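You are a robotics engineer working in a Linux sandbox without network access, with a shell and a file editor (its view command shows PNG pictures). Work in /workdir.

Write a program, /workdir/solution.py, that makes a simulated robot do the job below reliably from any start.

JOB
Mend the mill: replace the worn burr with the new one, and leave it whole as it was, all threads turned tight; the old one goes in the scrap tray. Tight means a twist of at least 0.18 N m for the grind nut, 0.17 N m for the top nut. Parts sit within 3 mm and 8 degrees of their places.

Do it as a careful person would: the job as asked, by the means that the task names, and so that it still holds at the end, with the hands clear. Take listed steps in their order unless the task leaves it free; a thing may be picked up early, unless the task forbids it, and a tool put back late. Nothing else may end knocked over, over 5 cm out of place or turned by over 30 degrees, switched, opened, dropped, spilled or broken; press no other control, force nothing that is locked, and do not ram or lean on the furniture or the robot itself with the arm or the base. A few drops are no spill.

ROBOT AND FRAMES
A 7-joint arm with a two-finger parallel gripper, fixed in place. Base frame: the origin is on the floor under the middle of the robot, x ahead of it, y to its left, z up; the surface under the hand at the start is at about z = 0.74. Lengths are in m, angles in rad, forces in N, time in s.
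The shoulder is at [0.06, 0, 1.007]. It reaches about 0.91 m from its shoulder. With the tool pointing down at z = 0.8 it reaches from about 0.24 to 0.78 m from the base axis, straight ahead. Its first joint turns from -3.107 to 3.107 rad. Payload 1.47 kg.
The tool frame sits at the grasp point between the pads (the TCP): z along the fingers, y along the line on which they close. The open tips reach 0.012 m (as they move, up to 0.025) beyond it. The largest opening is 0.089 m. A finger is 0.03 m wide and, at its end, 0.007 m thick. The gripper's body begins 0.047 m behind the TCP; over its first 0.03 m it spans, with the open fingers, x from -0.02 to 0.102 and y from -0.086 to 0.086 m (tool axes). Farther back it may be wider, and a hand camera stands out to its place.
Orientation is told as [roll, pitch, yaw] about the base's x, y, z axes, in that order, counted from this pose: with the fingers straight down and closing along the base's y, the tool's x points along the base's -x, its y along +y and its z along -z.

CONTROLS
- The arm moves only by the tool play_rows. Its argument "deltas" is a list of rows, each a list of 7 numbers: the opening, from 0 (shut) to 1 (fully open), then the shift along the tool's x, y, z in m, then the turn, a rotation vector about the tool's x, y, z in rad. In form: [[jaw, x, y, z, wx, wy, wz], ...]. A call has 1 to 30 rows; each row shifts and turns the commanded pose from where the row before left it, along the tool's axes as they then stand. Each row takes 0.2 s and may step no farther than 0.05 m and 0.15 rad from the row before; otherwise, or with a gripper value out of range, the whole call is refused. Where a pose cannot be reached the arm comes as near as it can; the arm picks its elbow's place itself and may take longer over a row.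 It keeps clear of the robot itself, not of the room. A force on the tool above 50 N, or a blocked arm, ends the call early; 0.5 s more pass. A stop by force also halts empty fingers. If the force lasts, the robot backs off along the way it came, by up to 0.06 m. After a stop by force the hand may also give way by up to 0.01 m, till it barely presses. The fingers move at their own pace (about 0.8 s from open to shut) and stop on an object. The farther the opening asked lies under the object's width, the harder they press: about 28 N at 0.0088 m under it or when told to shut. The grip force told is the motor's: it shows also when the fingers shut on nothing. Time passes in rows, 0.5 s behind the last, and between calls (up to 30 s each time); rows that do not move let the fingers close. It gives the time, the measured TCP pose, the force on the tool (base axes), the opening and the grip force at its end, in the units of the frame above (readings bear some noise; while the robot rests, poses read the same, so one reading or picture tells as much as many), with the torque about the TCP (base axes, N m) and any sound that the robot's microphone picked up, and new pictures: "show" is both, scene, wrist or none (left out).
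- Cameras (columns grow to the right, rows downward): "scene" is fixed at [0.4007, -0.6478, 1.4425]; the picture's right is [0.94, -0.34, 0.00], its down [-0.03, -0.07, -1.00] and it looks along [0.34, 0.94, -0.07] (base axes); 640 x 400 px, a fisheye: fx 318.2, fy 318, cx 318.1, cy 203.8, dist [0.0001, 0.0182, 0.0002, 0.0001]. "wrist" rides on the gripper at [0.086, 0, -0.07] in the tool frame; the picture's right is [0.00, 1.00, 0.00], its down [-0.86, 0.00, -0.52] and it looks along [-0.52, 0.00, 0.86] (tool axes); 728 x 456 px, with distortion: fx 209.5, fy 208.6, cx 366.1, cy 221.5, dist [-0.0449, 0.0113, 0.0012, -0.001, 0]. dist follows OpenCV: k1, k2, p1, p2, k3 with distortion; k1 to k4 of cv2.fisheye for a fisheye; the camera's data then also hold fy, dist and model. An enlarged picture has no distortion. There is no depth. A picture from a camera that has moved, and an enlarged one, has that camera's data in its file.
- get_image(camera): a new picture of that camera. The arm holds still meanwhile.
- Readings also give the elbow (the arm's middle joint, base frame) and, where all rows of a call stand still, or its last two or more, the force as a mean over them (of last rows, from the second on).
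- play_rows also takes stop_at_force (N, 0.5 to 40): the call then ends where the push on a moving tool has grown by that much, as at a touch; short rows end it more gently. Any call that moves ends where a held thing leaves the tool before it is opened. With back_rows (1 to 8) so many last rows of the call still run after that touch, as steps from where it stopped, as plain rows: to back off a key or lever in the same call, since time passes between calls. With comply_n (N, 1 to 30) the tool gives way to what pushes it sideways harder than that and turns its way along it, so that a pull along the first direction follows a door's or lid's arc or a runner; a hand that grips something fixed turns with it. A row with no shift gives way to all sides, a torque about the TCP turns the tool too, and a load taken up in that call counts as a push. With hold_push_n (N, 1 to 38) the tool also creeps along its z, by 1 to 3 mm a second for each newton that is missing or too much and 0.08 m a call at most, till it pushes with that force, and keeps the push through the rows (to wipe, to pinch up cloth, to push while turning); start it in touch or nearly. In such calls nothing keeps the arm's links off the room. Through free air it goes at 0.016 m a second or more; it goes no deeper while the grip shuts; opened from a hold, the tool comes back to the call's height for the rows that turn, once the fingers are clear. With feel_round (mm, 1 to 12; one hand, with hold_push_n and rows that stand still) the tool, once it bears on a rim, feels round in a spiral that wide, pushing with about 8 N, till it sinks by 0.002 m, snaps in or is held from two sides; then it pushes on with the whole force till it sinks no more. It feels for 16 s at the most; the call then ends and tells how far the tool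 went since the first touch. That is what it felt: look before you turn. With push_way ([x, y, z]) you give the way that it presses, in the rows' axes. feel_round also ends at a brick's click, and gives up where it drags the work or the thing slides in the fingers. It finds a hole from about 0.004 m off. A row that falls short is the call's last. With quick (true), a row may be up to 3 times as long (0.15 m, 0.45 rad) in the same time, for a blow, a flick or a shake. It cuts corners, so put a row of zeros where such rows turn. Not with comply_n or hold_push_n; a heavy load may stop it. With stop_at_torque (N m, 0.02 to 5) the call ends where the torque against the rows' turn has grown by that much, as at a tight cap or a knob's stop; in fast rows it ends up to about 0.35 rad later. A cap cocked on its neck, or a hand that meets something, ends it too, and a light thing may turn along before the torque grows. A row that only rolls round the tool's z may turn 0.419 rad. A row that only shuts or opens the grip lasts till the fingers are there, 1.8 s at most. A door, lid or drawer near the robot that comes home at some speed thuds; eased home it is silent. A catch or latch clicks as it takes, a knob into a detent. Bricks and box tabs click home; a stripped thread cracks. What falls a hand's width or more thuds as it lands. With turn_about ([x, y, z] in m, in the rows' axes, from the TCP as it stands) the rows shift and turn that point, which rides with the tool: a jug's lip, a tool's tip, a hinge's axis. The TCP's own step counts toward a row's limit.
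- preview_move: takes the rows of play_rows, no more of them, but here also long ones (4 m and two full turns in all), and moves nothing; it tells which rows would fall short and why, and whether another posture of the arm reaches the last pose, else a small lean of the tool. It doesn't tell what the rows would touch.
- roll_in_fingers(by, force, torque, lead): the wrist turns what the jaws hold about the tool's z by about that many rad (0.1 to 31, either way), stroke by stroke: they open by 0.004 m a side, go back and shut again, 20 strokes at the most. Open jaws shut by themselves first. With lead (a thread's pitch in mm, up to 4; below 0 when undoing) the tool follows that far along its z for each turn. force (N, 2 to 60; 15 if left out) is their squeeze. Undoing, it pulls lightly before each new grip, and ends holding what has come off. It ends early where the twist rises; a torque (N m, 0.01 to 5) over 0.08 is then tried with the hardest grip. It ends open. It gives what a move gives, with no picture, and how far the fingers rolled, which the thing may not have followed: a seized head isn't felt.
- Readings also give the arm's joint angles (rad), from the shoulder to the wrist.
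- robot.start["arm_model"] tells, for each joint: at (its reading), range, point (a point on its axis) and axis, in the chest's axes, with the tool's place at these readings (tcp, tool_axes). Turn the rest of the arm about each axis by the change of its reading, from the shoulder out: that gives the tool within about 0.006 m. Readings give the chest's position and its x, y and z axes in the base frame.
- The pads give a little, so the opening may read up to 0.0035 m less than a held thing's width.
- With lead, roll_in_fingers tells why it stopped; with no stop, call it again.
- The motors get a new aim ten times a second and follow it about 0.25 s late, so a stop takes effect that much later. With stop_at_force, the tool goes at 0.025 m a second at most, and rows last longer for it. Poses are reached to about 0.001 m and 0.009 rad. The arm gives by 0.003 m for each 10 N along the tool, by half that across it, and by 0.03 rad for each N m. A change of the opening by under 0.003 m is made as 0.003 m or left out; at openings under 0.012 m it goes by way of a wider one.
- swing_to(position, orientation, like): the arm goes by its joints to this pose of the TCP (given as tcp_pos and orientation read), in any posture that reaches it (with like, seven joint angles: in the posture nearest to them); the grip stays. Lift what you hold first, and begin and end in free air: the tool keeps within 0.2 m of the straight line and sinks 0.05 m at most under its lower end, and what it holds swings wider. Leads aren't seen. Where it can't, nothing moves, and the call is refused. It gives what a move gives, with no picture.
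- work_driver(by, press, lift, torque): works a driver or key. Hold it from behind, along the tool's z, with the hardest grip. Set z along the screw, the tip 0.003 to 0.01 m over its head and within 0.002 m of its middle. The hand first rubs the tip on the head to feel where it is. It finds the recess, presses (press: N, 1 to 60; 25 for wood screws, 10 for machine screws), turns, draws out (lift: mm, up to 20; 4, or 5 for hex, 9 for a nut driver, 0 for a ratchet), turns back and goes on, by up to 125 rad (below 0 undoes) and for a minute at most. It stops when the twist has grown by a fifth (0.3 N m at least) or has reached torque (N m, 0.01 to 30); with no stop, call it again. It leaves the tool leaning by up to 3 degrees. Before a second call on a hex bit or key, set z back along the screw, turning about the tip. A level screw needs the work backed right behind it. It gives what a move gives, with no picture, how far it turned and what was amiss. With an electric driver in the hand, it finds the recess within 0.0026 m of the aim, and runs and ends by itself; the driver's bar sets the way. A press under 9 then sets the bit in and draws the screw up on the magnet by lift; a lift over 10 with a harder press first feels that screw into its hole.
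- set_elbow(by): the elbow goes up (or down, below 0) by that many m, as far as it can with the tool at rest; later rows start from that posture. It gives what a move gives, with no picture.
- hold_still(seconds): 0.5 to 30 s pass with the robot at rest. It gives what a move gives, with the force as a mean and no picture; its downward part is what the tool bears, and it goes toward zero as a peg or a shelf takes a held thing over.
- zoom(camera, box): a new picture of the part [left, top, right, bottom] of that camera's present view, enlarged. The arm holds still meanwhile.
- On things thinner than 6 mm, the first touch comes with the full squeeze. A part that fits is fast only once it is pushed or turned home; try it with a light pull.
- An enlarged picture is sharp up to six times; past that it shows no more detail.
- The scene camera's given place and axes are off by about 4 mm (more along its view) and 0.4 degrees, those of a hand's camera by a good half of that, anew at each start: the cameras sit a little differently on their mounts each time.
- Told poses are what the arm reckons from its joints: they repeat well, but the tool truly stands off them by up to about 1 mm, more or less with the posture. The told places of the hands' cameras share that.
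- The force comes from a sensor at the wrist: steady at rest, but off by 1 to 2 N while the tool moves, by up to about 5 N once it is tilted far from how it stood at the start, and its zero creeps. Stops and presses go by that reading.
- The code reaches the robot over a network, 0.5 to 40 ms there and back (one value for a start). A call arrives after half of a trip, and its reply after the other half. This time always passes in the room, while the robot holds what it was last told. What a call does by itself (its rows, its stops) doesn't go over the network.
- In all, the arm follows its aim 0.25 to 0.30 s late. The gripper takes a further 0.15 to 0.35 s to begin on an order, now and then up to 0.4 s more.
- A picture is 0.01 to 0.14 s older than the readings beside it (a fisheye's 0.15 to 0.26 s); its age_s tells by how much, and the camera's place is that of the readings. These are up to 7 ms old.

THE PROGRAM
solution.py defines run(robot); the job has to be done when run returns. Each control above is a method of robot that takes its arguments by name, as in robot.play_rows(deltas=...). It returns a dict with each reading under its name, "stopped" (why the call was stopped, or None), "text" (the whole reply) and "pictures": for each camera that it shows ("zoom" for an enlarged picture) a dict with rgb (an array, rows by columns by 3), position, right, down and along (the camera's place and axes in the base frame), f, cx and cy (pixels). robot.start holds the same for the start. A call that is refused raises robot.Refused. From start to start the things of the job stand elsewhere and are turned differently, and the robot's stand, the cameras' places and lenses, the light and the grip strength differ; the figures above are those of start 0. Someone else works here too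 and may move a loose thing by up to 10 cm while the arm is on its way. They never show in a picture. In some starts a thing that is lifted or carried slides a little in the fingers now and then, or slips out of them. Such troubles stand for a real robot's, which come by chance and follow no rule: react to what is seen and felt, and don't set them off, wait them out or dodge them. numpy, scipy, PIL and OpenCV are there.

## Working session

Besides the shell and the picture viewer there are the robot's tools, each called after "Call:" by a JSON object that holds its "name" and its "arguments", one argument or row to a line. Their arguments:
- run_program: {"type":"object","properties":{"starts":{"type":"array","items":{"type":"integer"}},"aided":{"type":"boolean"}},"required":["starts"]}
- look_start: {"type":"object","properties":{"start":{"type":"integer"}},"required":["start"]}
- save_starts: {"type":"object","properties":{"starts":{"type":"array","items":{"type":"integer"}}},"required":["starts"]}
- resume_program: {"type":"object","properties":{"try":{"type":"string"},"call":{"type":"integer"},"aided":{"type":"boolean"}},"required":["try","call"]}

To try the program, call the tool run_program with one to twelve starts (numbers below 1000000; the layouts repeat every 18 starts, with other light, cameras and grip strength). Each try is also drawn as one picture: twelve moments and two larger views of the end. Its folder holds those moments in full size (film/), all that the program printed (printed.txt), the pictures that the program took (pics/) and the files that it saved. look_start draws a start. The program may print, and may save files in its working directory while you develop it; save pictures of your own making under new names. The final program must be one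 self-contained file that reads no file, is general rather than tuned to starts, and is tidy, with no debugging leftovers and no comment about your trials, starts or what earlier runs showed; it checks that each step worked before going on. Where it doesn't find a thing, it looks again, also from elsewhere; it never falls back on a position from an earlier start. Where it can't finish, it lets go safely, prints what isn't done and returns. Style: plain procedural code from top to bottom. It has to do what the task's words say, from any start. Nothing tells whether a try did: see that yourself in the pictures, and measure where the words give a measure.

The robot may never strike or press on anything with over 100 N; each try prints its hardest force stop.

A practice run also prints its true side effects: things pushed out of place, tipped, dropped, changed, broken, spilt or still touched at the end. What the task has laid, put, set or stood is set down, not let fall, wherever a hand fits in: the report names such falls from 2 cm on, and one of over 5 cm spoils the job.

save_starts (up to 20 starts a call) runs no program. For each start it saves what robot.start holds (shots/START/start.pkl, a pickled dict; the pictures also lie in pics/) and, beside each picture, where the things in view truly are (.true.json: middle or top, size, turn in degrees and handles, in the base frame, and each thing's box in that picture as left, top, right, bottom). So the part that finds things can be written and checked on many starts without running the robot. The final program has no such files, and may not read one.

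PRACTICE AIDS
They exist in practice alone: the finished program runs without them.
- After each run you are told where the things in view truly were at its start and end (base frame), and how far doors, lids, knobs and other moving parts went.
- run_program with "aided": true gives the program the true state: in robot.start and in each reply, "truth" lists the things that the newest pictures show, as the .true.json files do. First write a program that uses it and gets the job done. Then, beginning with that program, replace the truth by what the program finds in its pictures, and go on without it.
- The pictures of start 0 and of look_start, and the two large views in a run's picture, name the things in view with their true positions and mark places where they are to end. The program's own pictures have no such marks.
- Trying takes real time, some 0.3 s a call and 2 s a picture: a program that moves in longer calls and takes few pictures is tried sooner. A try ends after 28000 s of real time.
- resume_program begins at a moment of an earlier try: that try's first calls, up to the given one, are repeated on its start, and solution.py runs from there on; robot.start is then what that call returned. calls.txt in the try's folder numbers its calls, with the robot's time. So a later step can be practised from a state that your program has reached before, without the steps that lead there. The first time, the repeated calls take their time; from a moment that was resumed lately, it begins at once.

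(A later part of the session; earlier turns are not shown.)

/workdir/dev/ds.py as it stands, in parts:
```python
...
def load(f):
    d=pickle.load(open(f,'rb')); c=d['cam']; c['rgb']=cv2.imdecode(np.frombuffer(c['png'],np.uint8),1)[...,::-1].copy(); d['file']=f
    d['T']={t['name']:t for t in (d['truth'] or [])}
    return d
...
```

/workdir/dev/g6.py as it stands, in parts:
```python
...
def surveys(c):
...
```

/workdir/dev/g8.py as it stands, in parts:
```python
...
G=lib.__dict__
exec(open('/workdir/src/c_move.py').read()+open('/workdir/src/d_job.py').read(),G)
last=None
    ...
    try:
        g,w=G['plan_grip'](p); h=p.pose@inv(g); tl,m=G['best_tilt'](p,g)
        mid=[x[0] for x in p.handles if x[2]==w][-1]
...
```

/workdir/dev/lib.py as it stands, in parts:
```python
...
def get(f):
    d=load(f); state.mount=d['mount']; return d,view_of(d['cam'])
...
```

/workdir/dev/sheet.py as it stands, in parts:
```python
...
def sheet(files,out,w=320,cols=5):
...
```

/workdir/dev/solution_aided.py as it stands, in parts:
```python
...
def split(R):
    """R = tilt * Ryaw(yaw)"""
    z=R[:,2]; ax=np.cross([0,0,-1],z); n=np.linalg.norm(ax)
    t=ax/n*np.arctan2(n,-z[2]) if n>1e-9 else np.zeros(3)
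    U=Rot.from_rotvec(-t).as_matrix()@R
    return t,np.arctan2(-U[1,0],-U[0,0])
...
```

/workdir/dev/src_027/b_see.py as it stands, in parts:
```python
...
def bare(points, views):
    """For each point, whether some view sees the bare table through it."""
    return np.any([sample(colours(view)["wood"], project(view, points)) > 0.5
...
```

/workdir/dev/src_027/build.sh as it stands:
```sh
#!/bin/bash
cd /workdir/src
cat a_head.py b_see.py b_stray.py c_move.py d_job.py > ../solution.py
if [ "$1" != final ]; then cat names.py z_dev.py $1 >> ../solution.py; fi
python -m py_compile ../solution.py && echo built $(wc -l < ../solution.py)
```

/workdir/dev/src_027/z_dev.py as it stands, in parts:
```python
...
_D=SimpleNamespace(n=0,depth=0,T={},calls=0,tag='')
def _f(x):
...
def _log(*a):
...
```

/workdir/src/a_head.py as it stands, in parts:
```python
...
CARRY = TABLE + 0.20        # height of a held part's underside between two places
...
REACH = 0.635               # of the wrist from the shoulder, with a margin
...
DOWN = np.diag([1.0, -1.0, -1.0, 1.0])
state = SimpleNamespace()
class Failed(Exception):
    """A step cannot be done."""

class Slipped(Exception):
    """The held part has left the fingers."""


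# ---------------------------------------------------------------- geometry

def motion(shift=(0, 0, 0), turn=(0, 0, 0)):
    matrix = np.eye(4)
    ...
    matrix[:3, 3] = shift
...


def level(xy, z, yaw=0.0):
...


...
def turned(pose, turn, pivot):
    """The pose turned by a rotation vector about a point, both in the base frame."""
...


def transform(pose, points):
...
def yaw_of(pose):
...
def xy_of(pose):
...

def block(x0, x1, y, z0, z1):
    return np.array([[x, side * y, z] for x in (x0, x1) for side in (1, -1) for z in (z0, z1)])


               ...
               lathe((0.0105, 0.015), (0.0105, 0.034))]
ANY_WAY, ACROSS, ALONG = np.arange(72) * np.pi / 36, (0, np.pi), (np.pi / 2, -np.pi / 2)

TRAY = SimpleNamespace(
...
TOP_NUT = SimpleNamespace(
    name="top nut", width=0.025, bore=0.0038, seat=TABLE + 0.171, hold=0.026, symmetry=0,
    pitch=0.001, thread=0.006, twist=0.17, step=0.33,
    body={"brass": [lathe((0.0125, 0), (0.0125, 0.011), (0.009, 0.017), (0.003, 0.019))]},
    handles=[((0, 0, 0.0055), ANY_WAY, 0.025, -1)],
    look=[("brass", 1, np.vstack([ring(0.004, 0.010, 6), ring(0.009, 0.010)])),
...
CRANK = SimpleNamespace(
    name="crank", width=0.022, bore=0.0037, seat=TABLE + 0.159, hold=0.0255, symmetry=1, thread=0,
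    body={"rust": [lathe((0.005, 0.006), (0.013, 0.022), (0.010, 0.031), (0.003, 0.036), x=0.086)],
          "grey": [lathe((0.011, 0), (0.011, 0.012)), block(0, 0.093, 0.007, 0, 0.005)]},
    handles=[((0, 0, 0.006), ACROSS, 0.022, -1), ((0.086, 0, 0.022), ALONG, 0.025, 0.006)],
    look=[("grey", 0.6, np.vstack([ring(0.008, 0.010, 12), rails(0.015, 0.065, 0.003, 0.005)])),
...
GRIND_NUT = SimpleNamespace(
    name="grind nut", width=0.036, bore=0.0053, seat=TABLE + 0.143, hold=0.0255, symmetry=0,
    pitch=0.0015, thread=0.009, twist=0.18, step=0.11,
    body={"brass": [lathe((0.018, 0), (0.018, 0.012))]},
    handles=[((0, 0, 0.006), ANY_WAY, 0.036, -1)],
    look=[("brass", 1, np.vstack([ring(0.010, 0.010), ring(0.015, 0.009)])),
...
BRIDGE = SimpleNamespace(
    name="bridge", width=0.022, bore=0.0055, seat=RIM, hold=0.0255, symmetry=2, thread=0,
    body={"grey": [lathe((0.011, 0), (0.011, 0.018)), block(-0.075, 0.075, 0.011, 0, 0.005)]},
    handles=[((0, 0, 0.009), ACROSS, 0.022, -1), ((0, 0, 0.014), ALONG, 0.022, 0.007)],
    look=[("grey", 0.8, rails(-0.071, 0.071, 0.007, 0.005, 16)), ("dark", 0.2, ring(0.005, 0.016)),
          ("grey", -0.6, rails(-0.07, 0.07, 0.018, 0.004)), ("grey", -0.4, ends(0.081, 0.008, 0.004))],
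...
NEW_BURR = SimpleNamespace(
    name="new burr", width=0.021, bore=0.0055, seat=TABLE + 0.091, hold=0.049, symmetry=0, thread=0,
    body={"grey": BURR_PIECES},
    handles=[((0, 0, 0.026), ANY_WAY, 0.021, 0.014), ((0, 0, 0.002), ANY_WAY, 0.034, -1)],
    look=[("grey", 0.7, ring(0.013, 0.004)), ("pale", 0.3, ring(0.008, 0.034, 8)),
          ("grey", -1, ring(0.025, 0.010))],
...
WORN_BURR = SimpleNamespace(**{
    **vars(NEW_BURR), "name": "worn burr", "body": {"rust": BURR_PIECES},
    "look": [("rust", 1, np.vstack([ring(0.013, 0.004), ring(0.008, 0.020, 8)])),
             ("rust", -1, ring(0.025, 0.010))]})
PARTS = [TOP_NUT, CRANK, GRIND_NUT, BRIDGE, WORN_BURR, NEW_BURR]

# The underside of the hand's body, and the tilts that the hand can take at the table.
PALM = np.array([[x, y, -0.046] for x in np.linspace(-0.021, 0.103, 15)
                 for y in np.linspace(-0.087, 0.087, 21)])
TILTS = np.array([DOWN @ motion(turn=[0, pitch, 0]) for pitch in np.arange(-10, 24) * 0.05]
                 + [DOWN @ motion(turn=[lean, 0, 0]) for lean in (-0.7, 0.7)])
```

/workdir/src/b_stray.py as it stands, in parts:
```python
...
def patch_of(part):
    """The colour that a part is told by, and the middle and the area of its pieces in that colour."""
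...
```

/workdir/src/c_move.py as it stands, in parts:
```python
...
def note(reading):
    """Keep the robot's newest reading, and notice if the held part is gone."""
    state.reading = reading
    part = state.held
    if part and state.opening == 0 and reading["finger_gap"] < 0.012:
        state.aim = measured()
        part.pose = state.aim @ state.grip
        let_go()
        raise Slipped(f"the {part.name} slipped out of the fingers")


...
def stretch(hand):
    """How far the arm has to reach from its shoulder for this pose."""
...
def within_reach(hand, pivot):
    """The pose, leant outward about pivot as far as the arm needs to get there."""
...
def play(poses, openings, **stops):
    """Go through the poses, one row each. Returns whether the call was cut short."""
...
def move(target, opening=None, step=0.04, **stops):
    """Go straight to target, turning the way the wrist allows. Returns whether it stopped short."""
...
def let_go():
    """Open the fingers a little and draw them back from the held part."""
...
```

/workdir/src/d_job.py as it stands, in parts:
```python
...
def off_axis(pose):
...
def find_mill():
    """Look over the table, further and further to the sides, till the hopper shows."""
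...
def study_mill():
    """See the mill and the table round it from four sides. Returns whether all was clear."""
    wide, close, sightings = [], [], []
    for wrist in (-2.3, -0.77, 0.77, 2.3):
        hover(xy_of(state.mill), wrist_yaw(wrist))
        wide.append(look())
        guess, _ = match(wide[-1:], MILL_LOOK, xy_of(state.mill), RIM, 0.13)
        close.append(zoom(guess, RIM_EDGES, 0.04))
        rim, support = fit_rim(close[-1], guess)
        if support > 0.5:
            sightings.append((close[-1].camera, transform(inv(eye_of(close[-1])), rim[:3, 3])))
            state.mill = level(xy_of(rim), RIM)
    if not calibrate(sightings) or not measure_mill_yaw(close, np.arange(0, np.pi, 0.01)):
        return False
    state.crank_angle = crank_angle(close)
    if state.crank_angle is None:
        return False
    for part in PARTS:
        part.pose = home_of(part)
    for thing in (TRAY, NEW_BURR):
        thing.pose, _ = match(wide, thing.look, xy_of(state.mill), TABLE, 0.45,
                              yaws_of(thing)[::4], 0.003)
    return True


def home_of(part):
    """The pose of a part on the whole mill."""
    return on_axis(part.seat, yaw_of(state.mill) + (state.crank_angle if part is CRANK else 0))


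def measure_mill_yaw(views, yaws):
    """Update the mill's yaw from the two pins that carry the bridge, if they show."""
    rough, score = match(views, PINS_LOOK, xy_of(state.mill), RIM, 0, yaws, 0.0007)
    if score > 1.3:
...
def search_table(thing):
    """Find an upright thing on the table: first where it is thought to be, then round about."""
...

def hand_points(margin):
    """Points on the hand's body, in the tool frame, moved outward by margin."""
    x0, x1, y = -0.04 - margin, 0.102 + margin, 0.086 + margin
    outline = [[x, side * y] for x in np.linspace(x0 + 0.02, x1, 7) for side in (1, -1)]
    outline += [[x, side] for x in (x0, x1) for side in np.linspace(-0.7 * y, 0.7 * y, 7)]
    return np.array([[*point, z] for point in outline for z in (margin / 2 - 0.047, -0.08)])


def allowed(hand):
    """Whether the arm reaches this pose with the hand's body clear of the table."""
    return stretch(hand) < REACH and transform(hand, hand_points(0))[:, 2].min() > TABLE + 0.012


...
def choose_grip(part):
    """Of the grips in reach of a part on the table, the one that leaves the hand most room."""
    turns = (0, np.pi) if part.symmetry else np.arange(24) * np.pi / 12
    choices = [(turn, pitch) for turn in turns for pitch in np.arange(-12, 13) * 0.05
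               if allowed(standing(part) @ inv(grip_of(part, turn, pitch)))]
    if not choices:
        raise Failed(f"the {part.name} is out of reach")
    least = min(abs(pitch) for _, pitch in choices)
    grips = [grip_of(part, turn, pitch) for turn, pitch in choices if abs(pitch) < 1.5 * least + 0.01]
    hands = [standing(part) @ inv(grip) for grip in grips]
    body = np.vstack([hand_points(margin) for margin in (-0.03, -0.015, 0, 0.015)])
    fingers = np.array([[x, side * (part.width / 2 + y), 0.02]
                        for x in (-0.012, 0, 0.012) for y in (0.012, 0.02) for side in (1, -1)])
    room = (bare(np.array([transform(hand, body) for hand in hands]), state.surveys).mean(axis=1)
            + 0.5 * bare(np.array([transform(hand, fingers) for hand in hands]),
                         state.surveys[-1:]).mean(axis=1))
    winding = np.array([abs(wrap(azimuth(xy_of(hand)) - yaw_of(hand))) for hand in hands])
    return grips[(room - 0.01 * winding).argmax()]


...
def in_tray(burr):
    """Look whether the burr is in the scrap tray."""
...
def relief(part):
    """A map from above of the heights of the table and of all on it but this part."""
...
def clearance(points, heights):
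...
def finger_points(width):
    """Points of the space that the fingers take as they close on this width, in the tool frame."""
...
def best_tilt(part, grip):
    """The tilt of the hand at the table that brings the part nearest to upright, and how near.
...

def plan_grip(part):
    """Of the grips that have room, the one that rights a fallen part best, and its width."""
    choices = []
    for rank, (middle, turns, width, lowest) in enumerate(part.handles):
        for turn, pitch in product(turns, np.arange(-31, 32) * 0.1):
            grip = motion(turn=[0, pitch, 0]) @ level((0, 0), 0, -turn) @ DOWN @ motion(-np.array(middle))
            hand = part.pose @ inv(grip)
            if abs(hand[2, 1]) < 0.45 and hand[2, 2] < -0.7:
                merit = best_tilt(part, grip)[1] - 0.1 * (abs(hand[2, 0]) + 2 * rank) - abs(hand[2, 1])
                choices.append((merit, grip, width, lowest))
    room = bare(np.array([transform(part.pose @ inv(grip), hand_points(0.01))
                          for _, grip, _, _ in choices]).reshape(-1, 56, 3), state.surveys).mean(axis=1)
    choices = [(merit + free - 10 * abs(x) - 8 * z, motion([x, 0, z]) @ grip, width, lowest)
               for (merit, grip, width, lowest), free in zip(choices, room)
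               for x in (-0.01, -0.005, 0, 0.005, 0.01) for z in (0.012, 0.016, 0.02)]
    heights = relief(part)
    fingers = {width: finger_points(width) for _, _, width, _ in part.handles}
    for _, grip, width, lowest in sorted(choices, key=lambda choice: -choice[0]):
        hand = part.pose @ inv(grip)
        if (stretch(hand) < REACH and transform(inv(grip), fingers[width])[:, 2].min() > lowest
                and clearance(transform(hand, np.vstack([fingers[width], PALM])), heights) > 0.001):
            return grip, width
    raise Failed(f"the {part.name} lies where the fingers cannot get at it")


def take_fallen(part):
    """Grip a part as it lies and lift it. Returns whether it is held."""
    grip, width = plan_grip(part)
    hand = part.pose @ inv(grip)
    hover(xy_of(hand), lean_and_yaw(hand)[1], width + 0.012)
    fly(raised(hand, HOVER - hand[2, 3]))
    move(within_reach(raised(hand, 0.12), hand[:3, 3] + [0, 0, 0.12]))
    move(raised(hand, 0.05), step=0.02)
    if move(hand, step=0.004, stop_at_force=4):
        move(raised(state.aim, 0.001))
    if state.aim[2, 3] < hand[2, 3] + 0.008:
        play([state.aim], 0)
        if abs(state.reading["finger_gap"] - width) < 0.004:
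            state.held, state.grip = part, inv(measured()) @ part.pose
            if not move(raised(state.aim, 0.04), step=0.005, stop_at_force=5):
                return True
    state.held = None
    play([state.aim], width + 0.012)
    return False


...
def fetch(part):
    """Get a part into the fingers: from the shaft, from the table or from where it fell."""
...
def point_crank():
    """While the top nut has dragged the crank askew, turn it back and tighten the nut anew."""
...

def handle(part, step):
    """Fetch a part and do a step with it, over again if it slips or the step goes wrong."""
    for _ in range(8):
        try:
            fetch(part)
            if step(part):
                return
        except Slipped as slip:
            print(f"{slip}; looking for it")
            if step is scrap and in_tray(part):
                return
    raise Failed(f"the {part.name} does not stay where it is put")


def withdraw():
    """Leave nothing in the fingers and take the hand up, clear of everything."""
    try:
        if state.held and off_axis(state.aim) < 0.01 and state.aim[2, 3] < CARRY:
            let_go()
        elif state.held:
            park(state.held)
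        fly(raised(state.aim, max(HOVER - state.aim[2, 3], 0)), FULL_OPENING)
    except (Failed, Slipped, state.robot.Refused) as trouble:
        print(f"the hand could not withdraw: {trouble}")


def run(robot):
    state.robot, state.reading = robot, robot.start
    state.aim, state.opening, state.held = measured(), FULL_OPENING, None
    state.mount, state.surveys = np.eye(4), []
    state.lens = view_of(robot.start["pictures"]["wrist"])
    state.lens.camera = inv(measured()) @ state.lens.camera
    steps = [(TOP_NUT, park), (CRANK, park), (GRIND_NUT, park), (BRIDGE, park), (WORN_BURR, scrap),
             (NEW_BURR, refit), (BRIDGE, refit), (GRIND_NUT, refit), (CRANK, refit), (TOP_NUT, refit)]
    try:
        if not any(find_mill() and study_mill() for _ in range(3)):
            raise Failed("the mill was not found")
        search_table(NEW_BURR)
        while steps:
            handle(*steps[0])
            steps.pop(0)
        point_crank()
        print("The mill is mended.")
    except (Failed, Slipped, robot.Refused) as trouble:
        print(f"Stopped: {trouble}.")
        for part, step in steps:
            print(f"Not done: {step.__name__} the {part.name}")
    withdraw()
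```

```bash
cd /workdir; grep -h "Slipped" runs/02[0-5]*/log.txt | grep -v "handle\|park\|refit\|scrap" | head -3; for d in $(grep -l Slipped runs/02[0-5]*/log.txt | xargs -n1 dirname); do grep -h "left the\|leaves\|slip\|no longer" $d/moves.txt | cut -c1-40,150-330 | head -2; done | head -20
cd src; python - <<'E'
s=open('a_head.py').read()
s=s.replace('''ANY_WAY, ACROSS, ALONG = np.arange(72) * np.pi / 36, (0, np.pi), (np.pi / 2, -np.pi / 2)
''','''ANY_WAY = [(0, 0, angle) for angle in np.arange(48) * np.pi / 24]
ACROSS = [(0, 0, 0), (0, 0, np.pi)]
ENDWISE = [(np.pi / 2, 0, 0), (-np.pi / 2, 0, 0)]
''')
s=s.replace("handles=[((0, 0, 0.0055), ANY_WAY, 0.025, -1)],","handles=[((0, 0, 0.0055), ANY_WAY, 0.025, -1), ((0, 0, 0.0095), ENDWISE, 0.019, -1)],")
s=s.replace("handles=[((0, 0, 0.006), ACROSS, 0.022, -1), ((0.086, 0, 0.022), ALONG, 0.025, 0.006)],","handles=[((0, 0, 0.006), ACROSS, 0.022, -1), ((0.086, 0, 0.022), ANY_WAY, 0.025, 0.006),\n             ((0.05, 0, 0.0025), ACROSS, 0.014, -1)],")
s=s.replace("handles=[((0, 0, 0.006), ANY_WAY, 0.036, -1)],","handles=[((0, 0, 0.006), ANY_WAY, 0.036, -1), ((0, 0, 0.006), ENDWISE, 0.012, -1)],")
s=s.replace("((0, 0, 0.014), ALONG, 0.022, 0.007)","((0, 0, 0.014), ANY_WAY, 0.022, 0.007)")
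s=s.replace("((0, 0, 0.002), ANY_WAY, 0.034, -1)],","((0, 0, 0.012), ANY_WAY, 0.034, -1),\n             ((0, 0, 0.017), ENDWISE, 0.034, -1)],")
s=s.replace('''class Slipped(Exception):
    """The held part has left the fingers."""
''','''class Slipped(Exception):
    """The held part has left the fingers."""


class Covered(Exception):
    """A part has fallen into the hopper, where the bridge keeps the fingers from it."""
''')
open('a_head.py','w').write(s)
s=open('c_move.py').read()
s=s.replace('''reading["finger_gap"] < 0.012:''','''reading["finger_gap"] < 0.007:''')
open('c_move.py','w').write(s)
s=open('d_job.py').read()
a=s.index("def plan_grip("); b=s.index("def take_fallen(")
s=s[:a]+'''def grips_by_merit(part):
    """Grips on a fallen part: first those that right it well, with the hand over bare table."""
    choices = []
    for rank, (middle, turns, width, lowest) in enumerate(part.handles):
        for turn, pitch in product(turns, np.arange(-31, 32) * 0.1):
            grip = motion(turn=[0, pitch, 0]) @ DOWN @ motion(turn=turn) @ motion(-np.array(middle))
            up = (part.pose @ inv(grip))[2]
            if abs(up[1]) < 0.55 and up[2] < -0.65:
                merit = best_tilt(part, grip)[1] - 0.3 * rank - 0.1 * abs(up[0]) - abs(up[1])
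                choices.append((merit, grip, width, lowest))
    bodies = [transform(part.pose @ inv(grip), hand_points(0.01)) for _, grip, _, _ in choices]
    room = bare(np.array(bodies), state.surveys).mean(axis=1) if choices else []
    return sorted([(merit + 0.5 * free - 8 * (abs(x) + z), motion([x, 0, z]) @ grip, width, lowest)
                   for (merit, grip, width, lowest), free in zip(choices, room)
                   for x in (-0.01, -0.005, 0, 0.005, 0.01) for z in (0.012, 0.016, 0.02)],
                  key=lambda choice: -choice[0])


def plan_grip(part):
    """The best grip on a fallen part, the width that it closes on, and the room round the hand."""
    heights, best, plan = relief(part), -np.inf, None
    fingers = {width: finger_points(width) for _, _, width, _ in part.handles}
    for merit, grip, width, lowest in grips_by_merit(part):
        if merit < best:
            break
        hand = part.pose @ inv(grip)
        if stretch(hand) < REACH and transform(inv(grip), fingers[width])[:, 2].min() > lowest:
            room = clearance(transform(hand, np.vstack([fingers[width], PALM])), heights)
            merit += 300 * min(room - 0.001, 0)
            if merit > best:
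                best, plan = merit, (grip, width, room)
    if plan is None:
        raise Failed(f"the {part.name} is out of reach")
    return plan


'''+s[b:]
s=s.replace('''    grip, width = plan_grip(part)
''','''    grip, width, room = plan_grip(part)
    if room < 0 and off_axis(part.pose) < 0.06 and BRIDGE.place == "mill" and part is not BRIDGE:
        raise Covered
''')
s=s.replace('''if abs(state.reading["finger_gap"] - width) < 0.004:''','''if 0.008 < state.reading["finger_gap"] < width + 0.004:''')
a=s.index("def handle("); b=s.index("def withdraw(")
s=s[:a]+'''def steps_left():
    """What is still to do. The mill is stripped while something inside it has to come out."""
    inside = [(part, park) for part in PARTS if part.place == "hopper"]
    if WORN_BURR.place != "tray":
        inside.append((WORN_BURR, scrap))
    covers = [TOP_NUT, CRANK, GRIND_NUT, BRIDGE]
    return ([(part, park) for part in covers if part.place == "mill" and inside] + inside
            + [(part, refit) for part in [NEW_BURR] + covers[::-1] if part.place != "mill" or inside])


def handle(part, step):
    """Fetch a part and do a step with it, over again if it slips or the step goes wrong."""
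    for _ in range(8):
        try:
            fetch(part)
            done = step(part)
        except Slipped as slip:
            print(f"{slip}; looking for it")
            done = step is scrap and in_tray(part)
        except Covered:
            part.place = "hopper"
            return
        if done:
            part.place = {park: "table", scrap: "tray", refit: "mill"}[step]
            return
    raise Failed(f"the {part.name} does not stay where it is put")


'''+s[b:]
a=s.index("    steps = [(TOP_NUT, park)"); 
s=s[:a]+'''    for part in PARTS:
        part.place = "table" if part is NEW_BURR else "mill"
    try:
        if not any(find_mill() and study_mill() for _ in range(3)):
            raise Failed("the mill was not found")
        search_table(NEW_BURR)
        while steps_left():
            handle(*steps_left()[0])
        point_crank()
        print("The mill is mended.")
    except (Failed, Slipped, robot.Refused) as trouble:
        print(f"Stopped: {trouble}.")
        for part, step in steps_left():
            print(f"Not done: {step.__name__} the {part.name}")
    withdraw()
'''
open('d_job.py','w').write(s)
E
./build.sh; cd ../dev; sed -i "s/g,w=G\['plan_grip'\](p)/g,w,room=G['plan_grip'](p)/; s/r=f\"w {w}/r=f\"room {room*1000:.1f} w {w}/" g8.py; python g8.py
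```

```text
 541.1 c413    ! put_on Slipped('the grind nut slipped out of the fingers')
 455.3 c330   ! pick_up Slipped('the new burr slipped out of the fingers')
 784.1 c577    ! put_on Slipped('the top nut slipped out of the fingers')
 538.3 c411 put_on_grindnut play_rows n8, 0.318, 0.04, 1.735, -0.016, 1.087, 0.04] stopped in row 7: the held thing left the tool; the commande ['heard: thud']
1407.3 c1107 park_topnut play_rows n15 {02, 0.442, 2.042, -0.002, 1.096, -1.141] stopped in row 7: the held thing left the tool; the commande []
 452.7 c328 pick_up_newburr play_rows n4, 0.442, 0.021, 1.871, -0.016, 0.826, -1.653] stopped in row 4: the held thing left the tool; the commande []
 781.5 c575 put_on_topnut play_rows n15 0.065, -0.051, 2.121, -0.003, 1.086, -0.586] stopped in row 4: the held thing left the tool; the commande ['heard: thud']
 574.4 c452 put_on_grindnut play_rows n1.223, 0.045, 1.772, -0.01, 1.141, -0.922] stopped in row 6: the held thing left the tool; the commande ['heard: thud']
 754.3 c577 put_on_crank play_rows n9 {}-0.098, 0.009, 2.253, 0.0, 0.983, 0.623] stopped in row 8: the held thing left the tool; the commande ['heard: thud']
 140.5 c105 park_topnut play_rows n15 {}9, 0.443, 2.133, 0.04, 1.084, -0.969] stopped in row 9: the held thing left the tool; the commande ['heard: thud']
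 191.0 c149 park_topnut play_rows n8 {} -0.677, 2.953, -0.599, 1.033, 0.291] stopped in row 3: the held thing left the tool; the commande []
built 1559
 0 topnut    z0.85 tilt    1 1.1s room -16.6 w 0.025 pitch 0.28 lean 0.01 off [-10.   0.  20.] tcp z 0.028 set pitch 0.30 lean 0.00 left 0
 1 crank     z0.75 tilt   94 0.2s room 2.6 w 0.025 pitch -0.15 lean -0.02 off [-5.  0. 16.] tcp z 0.029 set pitch 1.15 lean 0.00 left 20
 1 topnut    z0.85 tilt    1 1.0s room -16.1 w 0.025 pitch 0.28 lean -0.01 off [-5.  0. 20.] tcp z 0.027 set pitch 0.30 lean 0.00 left 0
10 topnut    z0.75 tilt  172 0.4s room 1.0 w 0.025 pitch -0.68 lean 0.00 off [ 0.  0. 20.] tcp z 0.030 set pitch 1.15 lean 0.00 left 83
10 crank     z0.75 tilt   97 0.2s room 2.4 w 0.025 pitch -0.30 lean -0.02 off [-5.  0. 20.] tcp z 0.030 set pitch 1.15 lean 0.00 left 14
10 newburr   z0.75 tilt  101 0.4s room 1.7 w 0.021 pitch -0.27 lean 0.04 off [-5.  0. 20.] tcp z 0.030 set pitch 1.15 lean 0.00 left 20
11 crank     z0.75 tilt   83 0.2s room 1.6 w 0.025 pitch -0.15 lean -0.01 off [-5.  0. 16.] tcp z 0.028 set pitch 1.15 lean 0.00 left 9
11 grindnut  z0.75 tilt  180 0.7s room 0.7 w 0.036 pitch -0.24 lean -0.00 off [10.  0. 20.] tcp z 0.028 set pitch 1.15 lean 0.00 left 100
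11 topnut    z0.75 tilt  174 0.3s room 1.8 w 0.025 pitch -0.64 lean 0.00 off [ 0.  0. 20.] tcp z 0.031 set pitch 1.15 lean 0.00 left 72
11 newburr   z0.75 tilt  101 0.4s room 1.8 w 0.021 pitch -0.26 lean 0.04 off [-5.  0. 20.] tcp z 0.030 set pitch 1.15 lean 0.00 left 20
 2 crank     z0.75 tilt  168 0.6s room 4.8 w 0.014 pitch 0.85 lean 0.10 off [ 0.  0. 12.] tcp z 0.034 set pitch 1.05 lean 0.00 left 180
 2 topnut    z0.75 tilt  176 0.4s room 1.7 w 0.025 pitch -0.40 lean -0.03 off [ 0.  0. 20.] tcp z 0.032 set pitch 1.15 lean 0.00 left 95
 3 grindnut  z0.86 tilt  131 0.2s room 2.7 w 0.036 pitch -0.79 lean 0.03 off [ 0.  0. 20.] tcp z 0.032 set pitch 1.15 lean 0.00 left 20
 3 crank     z0.75 tilt  167 0.6s the crank is out of reach
 3 topnut    z0.85 tilt   21 1.0s room -9.1 w 0.025 pitch -0.05 lean -0.33 off [ 0.  0. 20.] tcp z 0.030 set pitch -0.20 lean 0.00 left nan
 4 bridge    z0.87 tilt    1 0.3s room 20.0 w 0.022 pitch -0.01 lean 0.01 off [ 0.  0. 20.] tcp z 0.035 set pitch 0.00 lean 0.00 left 0
 4 grindnut  z0.75 tilt  179 0.4s room 0.2 w 0.036 pitch -0.67 lean -0.00 off [10.  0. 20.] tcp z 0.029 set pitch 1.15 lean 0.00 left 77
 5 crank     z0.75 tilt   83 0.1s room 1.3 w 0.025 pitch -0.04 lean -0.01 off [-5.  0. 12.] tcp z 0.026 set pitch 1.15 lean 0.00 left 14
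 5 topnut    z0.75 tilt   92 0.2s room 1.8 w 0.025 pitch -0.21 lean 0.03 off [ 0.  0. 16.] tcp z 0.029 set pitch 1.15 lean 0.00 left 14
 5 newburr   z0.75 tilt  103 0.5s room 1.2 w 0.034 pitch 0.79 lean 0.04 off [-14.   0.   9.] tcp z 0.031 set pitch -0.50 lean 0.00 left 29
 6 bridge    z0.75 tilt    9 0.3s room 4.3 w 0.022 pitch 0.01 lean 0.10 off [-0.  0.  7.] tcp z 0.030 set pitch -0.10 lean 0.00 left 0
 6 wornburr  z0.75 tilt  102 0.3s room 2.5 w 0.021 pitch -0.29 lean 0.01 off [-5.  0. 20.] tcp z 0.030 set pitch 1.15 lean 0.00 left 20
 6 topnut    z0.75 tilt  178 0.4s room 1.3 w 0.025 pitch -0.71 lean 0.00 off [ 5.  0. 20.] tcp z 0.033 set pitch 1.15 lean 0.00 left 72
 6 crank     z0.75 tilt   79 0.2s room 2.1 w 0.025 pitch 0.02 lean 0.01 off [-5.  0. 12.] tcp z 0.026 set pitch 1.15 lean 0.00 left 14
 6 grindnut  z0.75 tilt  178 0.6s room 1.0 w 0.036 pitch -0.31 lean 0.00 off [10.  0. 20.] tcp z 0.029 set pitch 1.15 lean 0.00 left 95
 6 newburr   z0.85 tilt  107 0.5s room 3.1 w 0.034 pitch 0.14 lean -0.01 off [-5.  0. 22.] tcp z 0.037 set pitch 1.15 lean 0.00 left 49
 7 crank     z0.75 tilt   85 0.1s room 1.8 w 0.025 pitch -0.08 lean 0.04 off [-5.  0. 12.] tcp z 0.028 set pitch 1.15 lean 0.00 left 14
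 7 topnut    z0.75 tilt  178 0.4s room 2.6 w 0.025 pitch -0.71 lean -0.00 off [10.  0. 20.] tcp z 0.035 set pitch 1.15 lean 0.00 left 72
 7 newburr   z0.75 tilt  102 0.9s room -5.6 w 0.034 pitch 0.60 lean -0.21 off [ 0.  0. 20.] tcp z 0.030 set pitch 0.00 lean 0.70 left 50
 7 bridge    z0.75 tilt   91 0.2s room 1.8 w 0.022 pitch -0.09 lean 0.13 off [-10.   0.  20.] tcp z 0.030 set pitch 1.15 lean 0.00 left 20
 8 crank     z0.75 tilt  100 0.2s room 1.0 w 0.025 pitch 0.74 lean -0.09 off [ 0.  0. 20.] tcp z 0.032 set pitch -0.50 lean 0.00 left 29
 8 topnut    z0.75 tilt  172 0.3s room 2.0 w 0.025 pitch -0.70 lean -0.01 off [ 5.  0. 20.] tcp z 0.034 set pitch 1.15 lean 0.00 left 66
 8 newburr   z0.75 tilt  102 0.4s room 2.8 w 0.021 pitch -0.28 lean 0.04 off [-5.  0. 20.] tcp z 0.031 set pitch 1.15 lean 0.00 left 20
 8 grindnut  z0.75 tilt  179 0.7s room 0.9 w 0.036 pitch -0.43 lean -0.00 off [10.  0. 20.] tcp z 0.029 set pitch 1.15 lean 0.00 left 89
 9 crank     z0.75 tilt   85 0.2s room 1.9 w 0.025 pitch -0.58 lean -0.02 off [ 0.  0. 20.] tcp z 0.031 set pitch 0.90 lean 0.00 left 0
 9 wornburr  z0.75 tilt  102 0.4s room 1.2 w 0.034 pitch -0.08 lean 0.01 off [ 5.  0. 13.] tcp z 0.027 set pitch 1.15 lean 0.00 left 32
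 9 newburr   z0.86 tilt  160 0.8s room 4.0 w 0.034 pitch -0.79 lean 0.01 off [ 5.  0. 14.] tcp z 0.033 set pitch 1.15 lean 0.00 left 49/workdir/dev/g8.py:19: RuntimeWarning: invalid value encountered in arccos
  r=f"room {room*1000:.1f} w {w} pitch {np.arcsin(h[2,0]):.2f} lean {np.arcsin(h[2,1]):.2f} off {transform(g,mid).round(3)*1000} tcp z {h[2,3]-floor:.3f} set pitch {np.arcsin(tl[2,0]):.2f} lean {np.arcsin(tl[2,1]):.2f} left {np.degrees(np.arccos((tl@g)[2,2])):.0f}"
```

```bash
cd /workdir; ls runs/027_start5/film; python - <<'E'
import cv2,glob,numpy as np
fs=sorted(glob.glob('runs/027_start5/film/*'))
ims=[cv2.imread(f) for f in fs]; print(ims[0].shape)
cv2.imwrite('/tmp/c.png',np.vstack([np.hstack([cv2.resize(i,(800,int(800*i.shape[0]/i.shape[1]))) for i in ims[k:k+2]]) for k in (2,6)]))
E
```

```text
00_0s.png
01_39s.png
02_78s.png
03_117s.png
04_168s.png
05_232s.png
06_325s.png
07_448s.png
08_621s.png
09_728s.png
10_850s.png
11_945s.png
(400, 640, 3)
```

View /tmp/c.png

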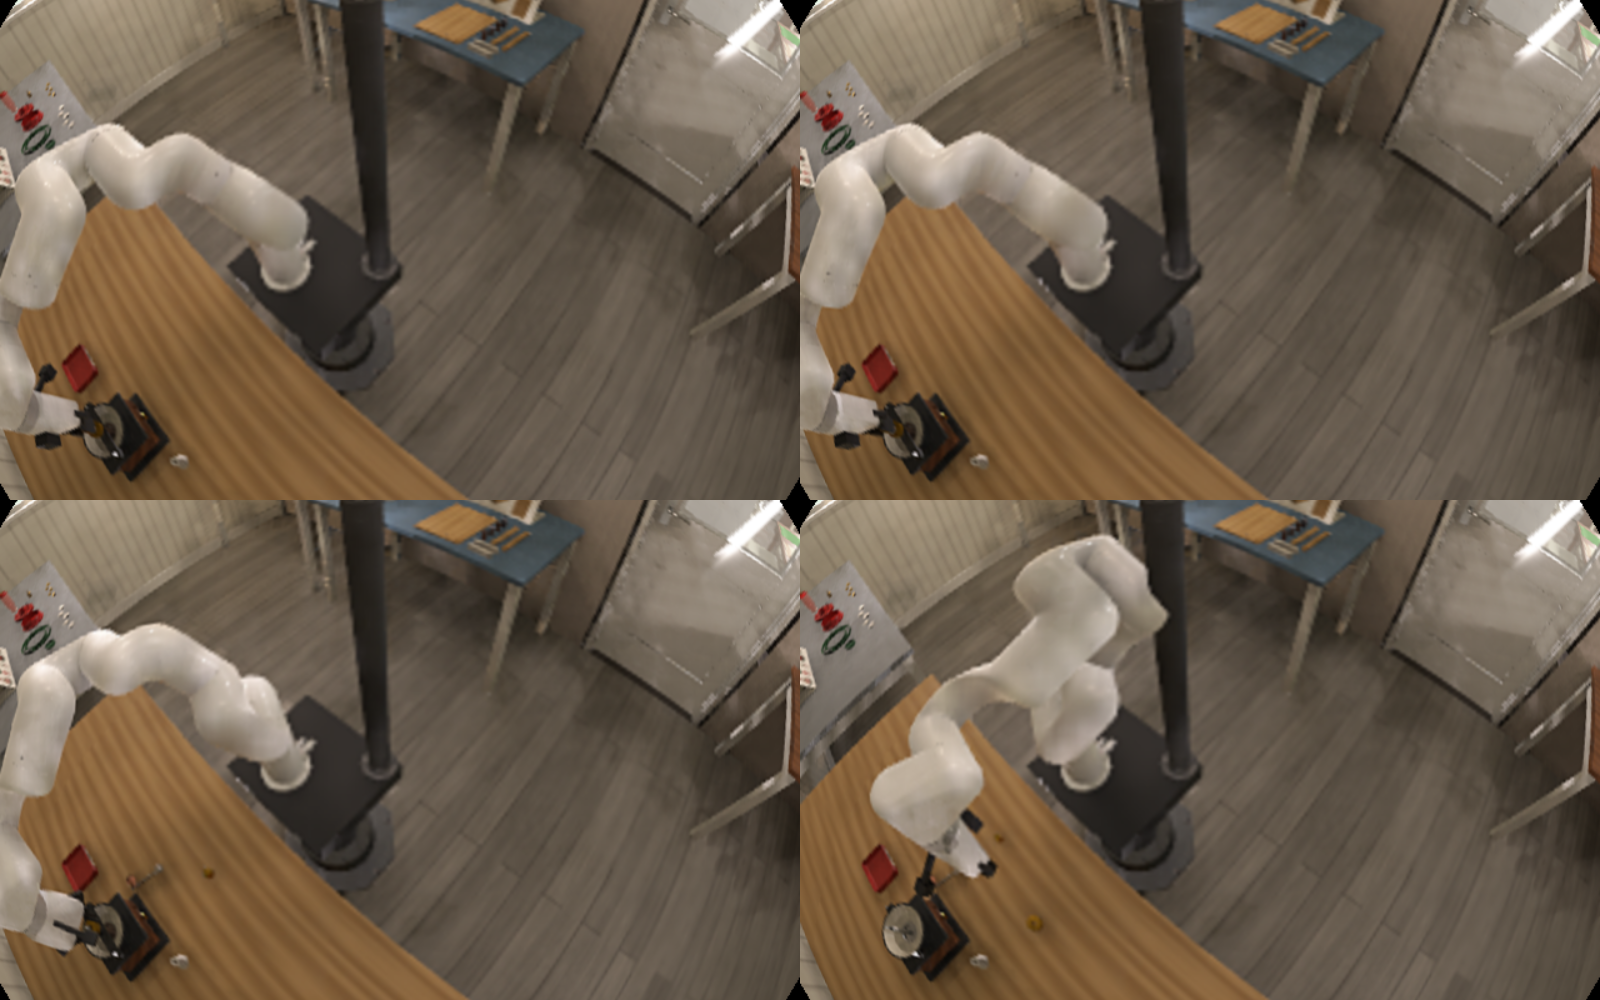

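```bash
cd /workdir; python - <<'E'
import cv2,glob,numpy as np,json,pickle
import sys; sys.path.insert(0,'dev')
ims=[]
for f in sorted(glob.glob('shots/*/start.pkl'))[:18]:
    d=pickle.load(open(f,'rb')); c=d['pictures']['scene']; p=np.array(d['tcp_pos'])+[0,0,0.09]-c['position']
    l=np.array([c['right'],c['down'],c['along']])@p; th=np.arctan2(np.hypot(l[0],l[1]),l[2]); u=l[:2]/np.hypot(l[0],l[1])*th*c['f']+[c['cx'],c['cy']]
    h=0.17/np.linalg.norm(p)*c['f']
    M=np.array([[150/h,0,150-u[0]*150/h],[0,150/h,150-u[1]*150/h]])
    ims.append(cv2.warpAffine(c['rgb'],M,(300,300),flags=cv2.INTER_CUBIC)[...,::-1])
cv2.imwrite('/tmp/c.png',np.vstack([np.hstack(ims[k:k+5]) for k in (0,5)]))
E
```

```text
(no output)
```

View /tmp/c.png

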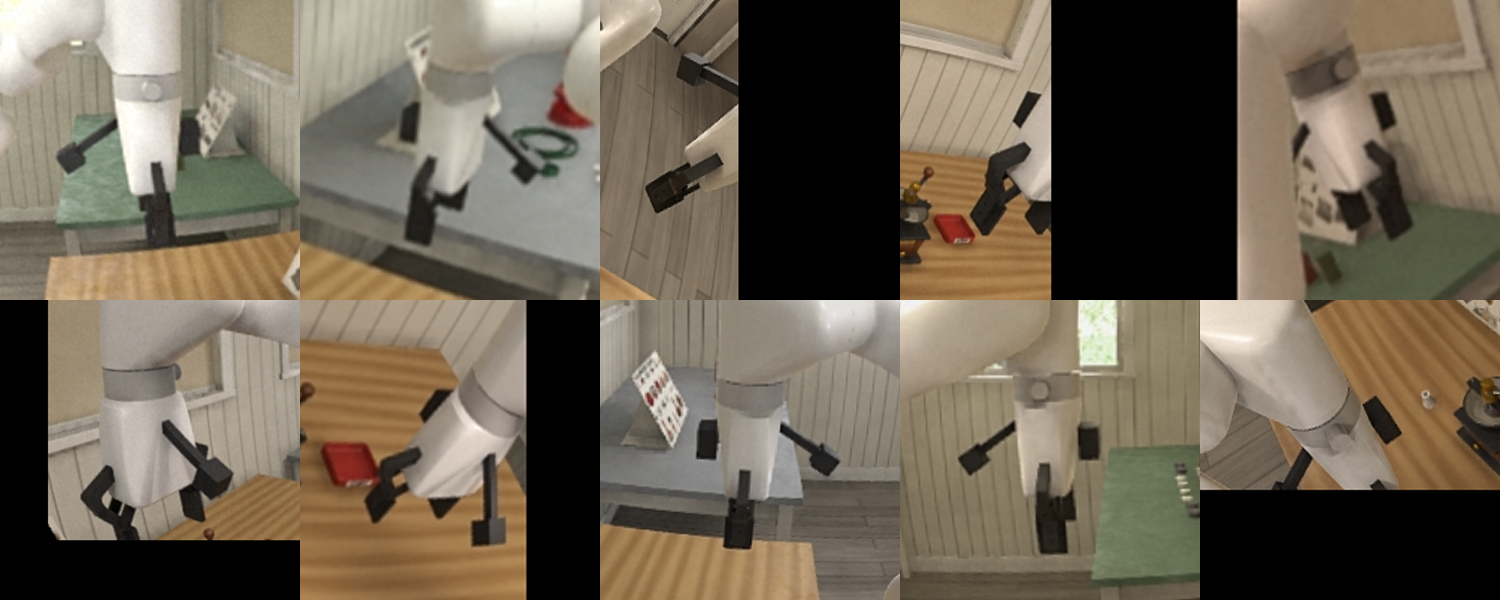

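```bash
cd /workdir/src; python - <<'E'
s=open('a_head.py').read()
s=s.replace('''PALM = np.array([[x, y, -0.046] for x in np.linspace(-0.021, 0.103, 15)
                 for y in np.linspace(-0.087, 0.087, 21)])
''','''PALM = np.vstack([sheet(-0.021, 0.021, 0.08, -0.046), sheet(0.03, 0.103, 0.022, -0.046),
                  sheet(-0.06, 0.04, 0.045, -0.078)])
''').replace("# The underside of the hand's body, and the tilts","# The undersides of the hand's body and of its camera, and the tilts")
s=s.replace('''def block(''','''def sheet(x0, x1, y, z):
    """Points that cover a level rectangle."""
    return np.array([[x, side, z] for x in np.linspace(x0, x1, int((x1 - x0) / 0.009) + 2)
                     for side in np.linspace(-y, y, int(2 * y / 0.009) + 2)])


def block(''')
open('a_head.py','w').write(s)
s=open('d_job.py').read()
a=s.index("def hand_points("); b=s.index("def allowed(")
s=s[:a]+'''def room_round(hands):
    """For each pose, the share of the hand's body and of the space round it that is seen free."""
    body = np.vstack([PALM[::5], PALM[2::5] * [1.3, 1.3, 0.8]])
    return bare(np.array([transform(hand, body) for hand in hands]), state.surveys).mean(axis=1)


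'''+s[b:]
s=s.replace("transform(hand, hand_points(0))[:, 2].min()","transform(hand, PALM)[:, 2].min()")
s=s.replace('''    body = np.vstack([hand_points(margin) for margin in (-0.03, -0.015, 0, 0.015)])
''','')
s=s.replace('''    room = (bare(np.array([transform(hand, body) for hand in hands]), state.surveys).mean(axis=1)
            + 0.5 * bare(np.array([transform(hand, fingers) for hand in hands]),
                         state.surveys[-1:]).mean(axis=1))
''','''    room = room_round(hands) + 0.5 * bare(np.array([transform(hand, fingers) for hand in hands]),
                                          state.surveys[-1:]).mean(axis=1)
''')
s=s.replace('''        for turn, pitch in product(turns, np.arange(-31, 32) * 0.1):
            grip = motion(turn=[0, pitch, 0]) @ DOWN @ motion(turn=turn) @ motion(-np.array(middle))
            up = (part.pose @ inv(grip))[2]
            if abs(up[1]) < 0.55 and up[2] < -0.65:
                merit = best_tilt(part, grip)[1] - 0.3 * rank - 0.1 * abs(up[0]) - abs(up[1])
                choices.append((merit, grip, width, lowest))
    bodies = [transform(part.pose @ inv(grip), hand_points(0.01)) for _, grip, _, _ in choices]
    room = bare(np.array(bodies), state.surveys).mean(axis=1) if choices else []
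''','''        skews = (0,) if turns is ANY_WAY else (0, 0.3, -0.3)
        for turn, pitch, skew in product(turns, np.arange(-31, 32) * 0.1, skews):
            grip = (motion(turn=[skew, 0, 0]) @ motion(turn=[0, pitch, 0]) @ DOWN
                    @ motion(turn=turn) @ motion(-np.array(middle)))
            up = (part.pose @ inv(grip))[2]
            if abs(up[1]) < 0.55 and up[2] < -0.65:
                cost = 0.3 * rank + 0.1 * abs(up[0]) + abs(up[1]) + 2 * abs(skew)
                choices.append((best_tilt(part, grip)[1] - cost, grip, width, lowest))
    room = room_round([part.pose @ inv(grip) for _, grip, _, _ in choices])
''')
open('d_job.py','w').write(s)
E
cat > x_slip.py <<'E'

import os, json
_n=int(os.getcwd().split('start')[-1]); _rng=np.random.default_rng(_n+_SEED)
_N={'crank':'mill crank','bridge':'bearing bridge'}
_carry=carry; _count={}
def carry(xy,yaw):
    part=state.held; k=_count.get(part.name,0); key=(part.name,part.place)
    if key in _count or _rng.random()>_P.get(part.name,0) or state.reading['time']>_TMAX or norm(xy-xy_of(state.aim))<0.1:
        return _carry(xy,yaw)
    _count[key]=1
    here=xy_of(state.aim@state.grip); way=xy-here; v=way/norm(way)*0.02
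    at=here+way*(_rng.uniform(0.02,0.2) if off_axis(part.pose)<0.05 and _rng.random()<_PMILL else _rng.uniform(0.3,0.9) if off_axis(part.pose)<0.05 else _rng.uniform(0,0.75))
    y0=yaw_of(state.aim@state.grip)
    _carry(at-2*v,y0)
    pose=turned(level(at-2*v,CARRY+0.005,y0),[*_rng.normal(0,0.25,2),0],[*(at-2*v),CARRY])
    move(within_reach(pose@inv(state.grip),pose[:3,3]),step=0.02)
    state.held=None
    if off_axis(pose)<0.1: v=v*0.3
    play([motion([*(v*k),0])@state.aim for k in range(1,5)],part.width+0.012)
    part.pose=state.aim@state.grip; state.held=part; let_go()
    _log('INJECT',part.name,np.round(at,3))
    raise Slipped('injected: '+part.name)
_su=set_upright; _pg=plan_grip; _lg=let_go
def _tt(part):
    t=_D.T.get(_N.get(part.name,part.name)); return t and f"TRUTH {t['centre']} tilt {t.get('tilt')} yaw {t['yaw']} v{t['n']}"
def plan_grip(part):
    r=_pg(part); h=part.pose@inv(r[0])
    _log('PLAN',part.name,'est',np.round(transform(part.pose,patch_of(part).middle),3),f'tilt {np.degrees(np.arccos(np.clip(part.pose[2,2],-1,1))):.0f}',_tt(part),f'| pitch {np.arcsin(h[2,0]):.2f} lean {np.arcsin(h[2,1]):.2f} w {r[1]} room {r[2]:.4f}')
    return r
def set_upright(part):
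    _log('held gap',state.reading['finger_gap']); _su(part)
    _log('SET',_f(part.pose),'q',state.reading['joint angles'])
E
cat > /tmp/cfg.py <<'E'

_SEED=0; _TMAX=1500; _PMILL=0.3
_P={'top nut':0.9,'crank':0.6,'grind nut':0.5,'bridge':0.3,'new burr':0.8,'worn burr':0.6}
E
./build.sh "/tmp/cfg.py x_slip.py"; cd ../dev; python g8.py 2>&1 | grep -v "z0.75.*room [0-9]"
```

```text
built 1597
 0 topnut    z0.85 tilt    1 1.0s room -16.5 w 0.025 pitch 0.27 lean 0.00 off [-10.   0.  20.] tcp z 0.028 set pitch 0.30 lean 0.00 left 0
 1 topnut    z0.85 tilt    1 1.1s room -16.1 w 0.025 pitch 0.28 lean -0.01 off [-5.  0. 20.] tcp z 0.027 set pitch 0.30 lean 0.00 left 0
 3 grindnut  z0.86 tilt  131 0.2s room 1.5 w 0.036 pitch -0.79 lean 0.03 off [ 0.  0. 20.] tcp z 0.032 set pitch 1.15 lean 0.00 left 20
/workdir/dev/g8.py:19: RuntimeWarning: invalid value encountered in arccos
  r=f"room {room*1000:.1f} w {w} pitch {np.arcsin(h[2,0]):.2f} lean {np.arcsin(h[2,1]):.2f} off {transform(g,mid).round(3)*1000} tcp z {h[2,3]-floor:.3f} set pitch {np.arcsin(tl[2,0]):.2f} lean {np.arcsin(tl[2,1]):.2f} left {np.degrees(np.arccos((tl@g)[2,2])):.0f}"
 3 topnut    z0.85 tilt   21 1.2s room -9.1 w 0.025 pitch 0.05 lean 0.33 off [ 0.  0. 20.] tcp z 0.030 set pitch 0.20 lean 0.00 left nan
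 4 bridge    z0.87 tilt    1 0.4s room 23.8 w 0.022 pitch -0.00 lean 0.01 off [ 0.  0. 20.] tcp z 0.035 set pitch 0.00 lean 0.00 left 0
 6 newburr   z0.85 tilt  107 0.8s room 3.1 w 0.034 pitch 0.14 lean -0.01 off [-5.  0. 22.] tcp z 0.037 set pitch 1.15 lean 0.00 left 49
 9 newburr   z0.86 tilt  160 1.3s room 4.0 w 0.034 pitch -0.79 lean 0.01 off [ 5.  0. 14.] tcp z 0.033 set pitch 1.15 lean 0.00 left 49
```

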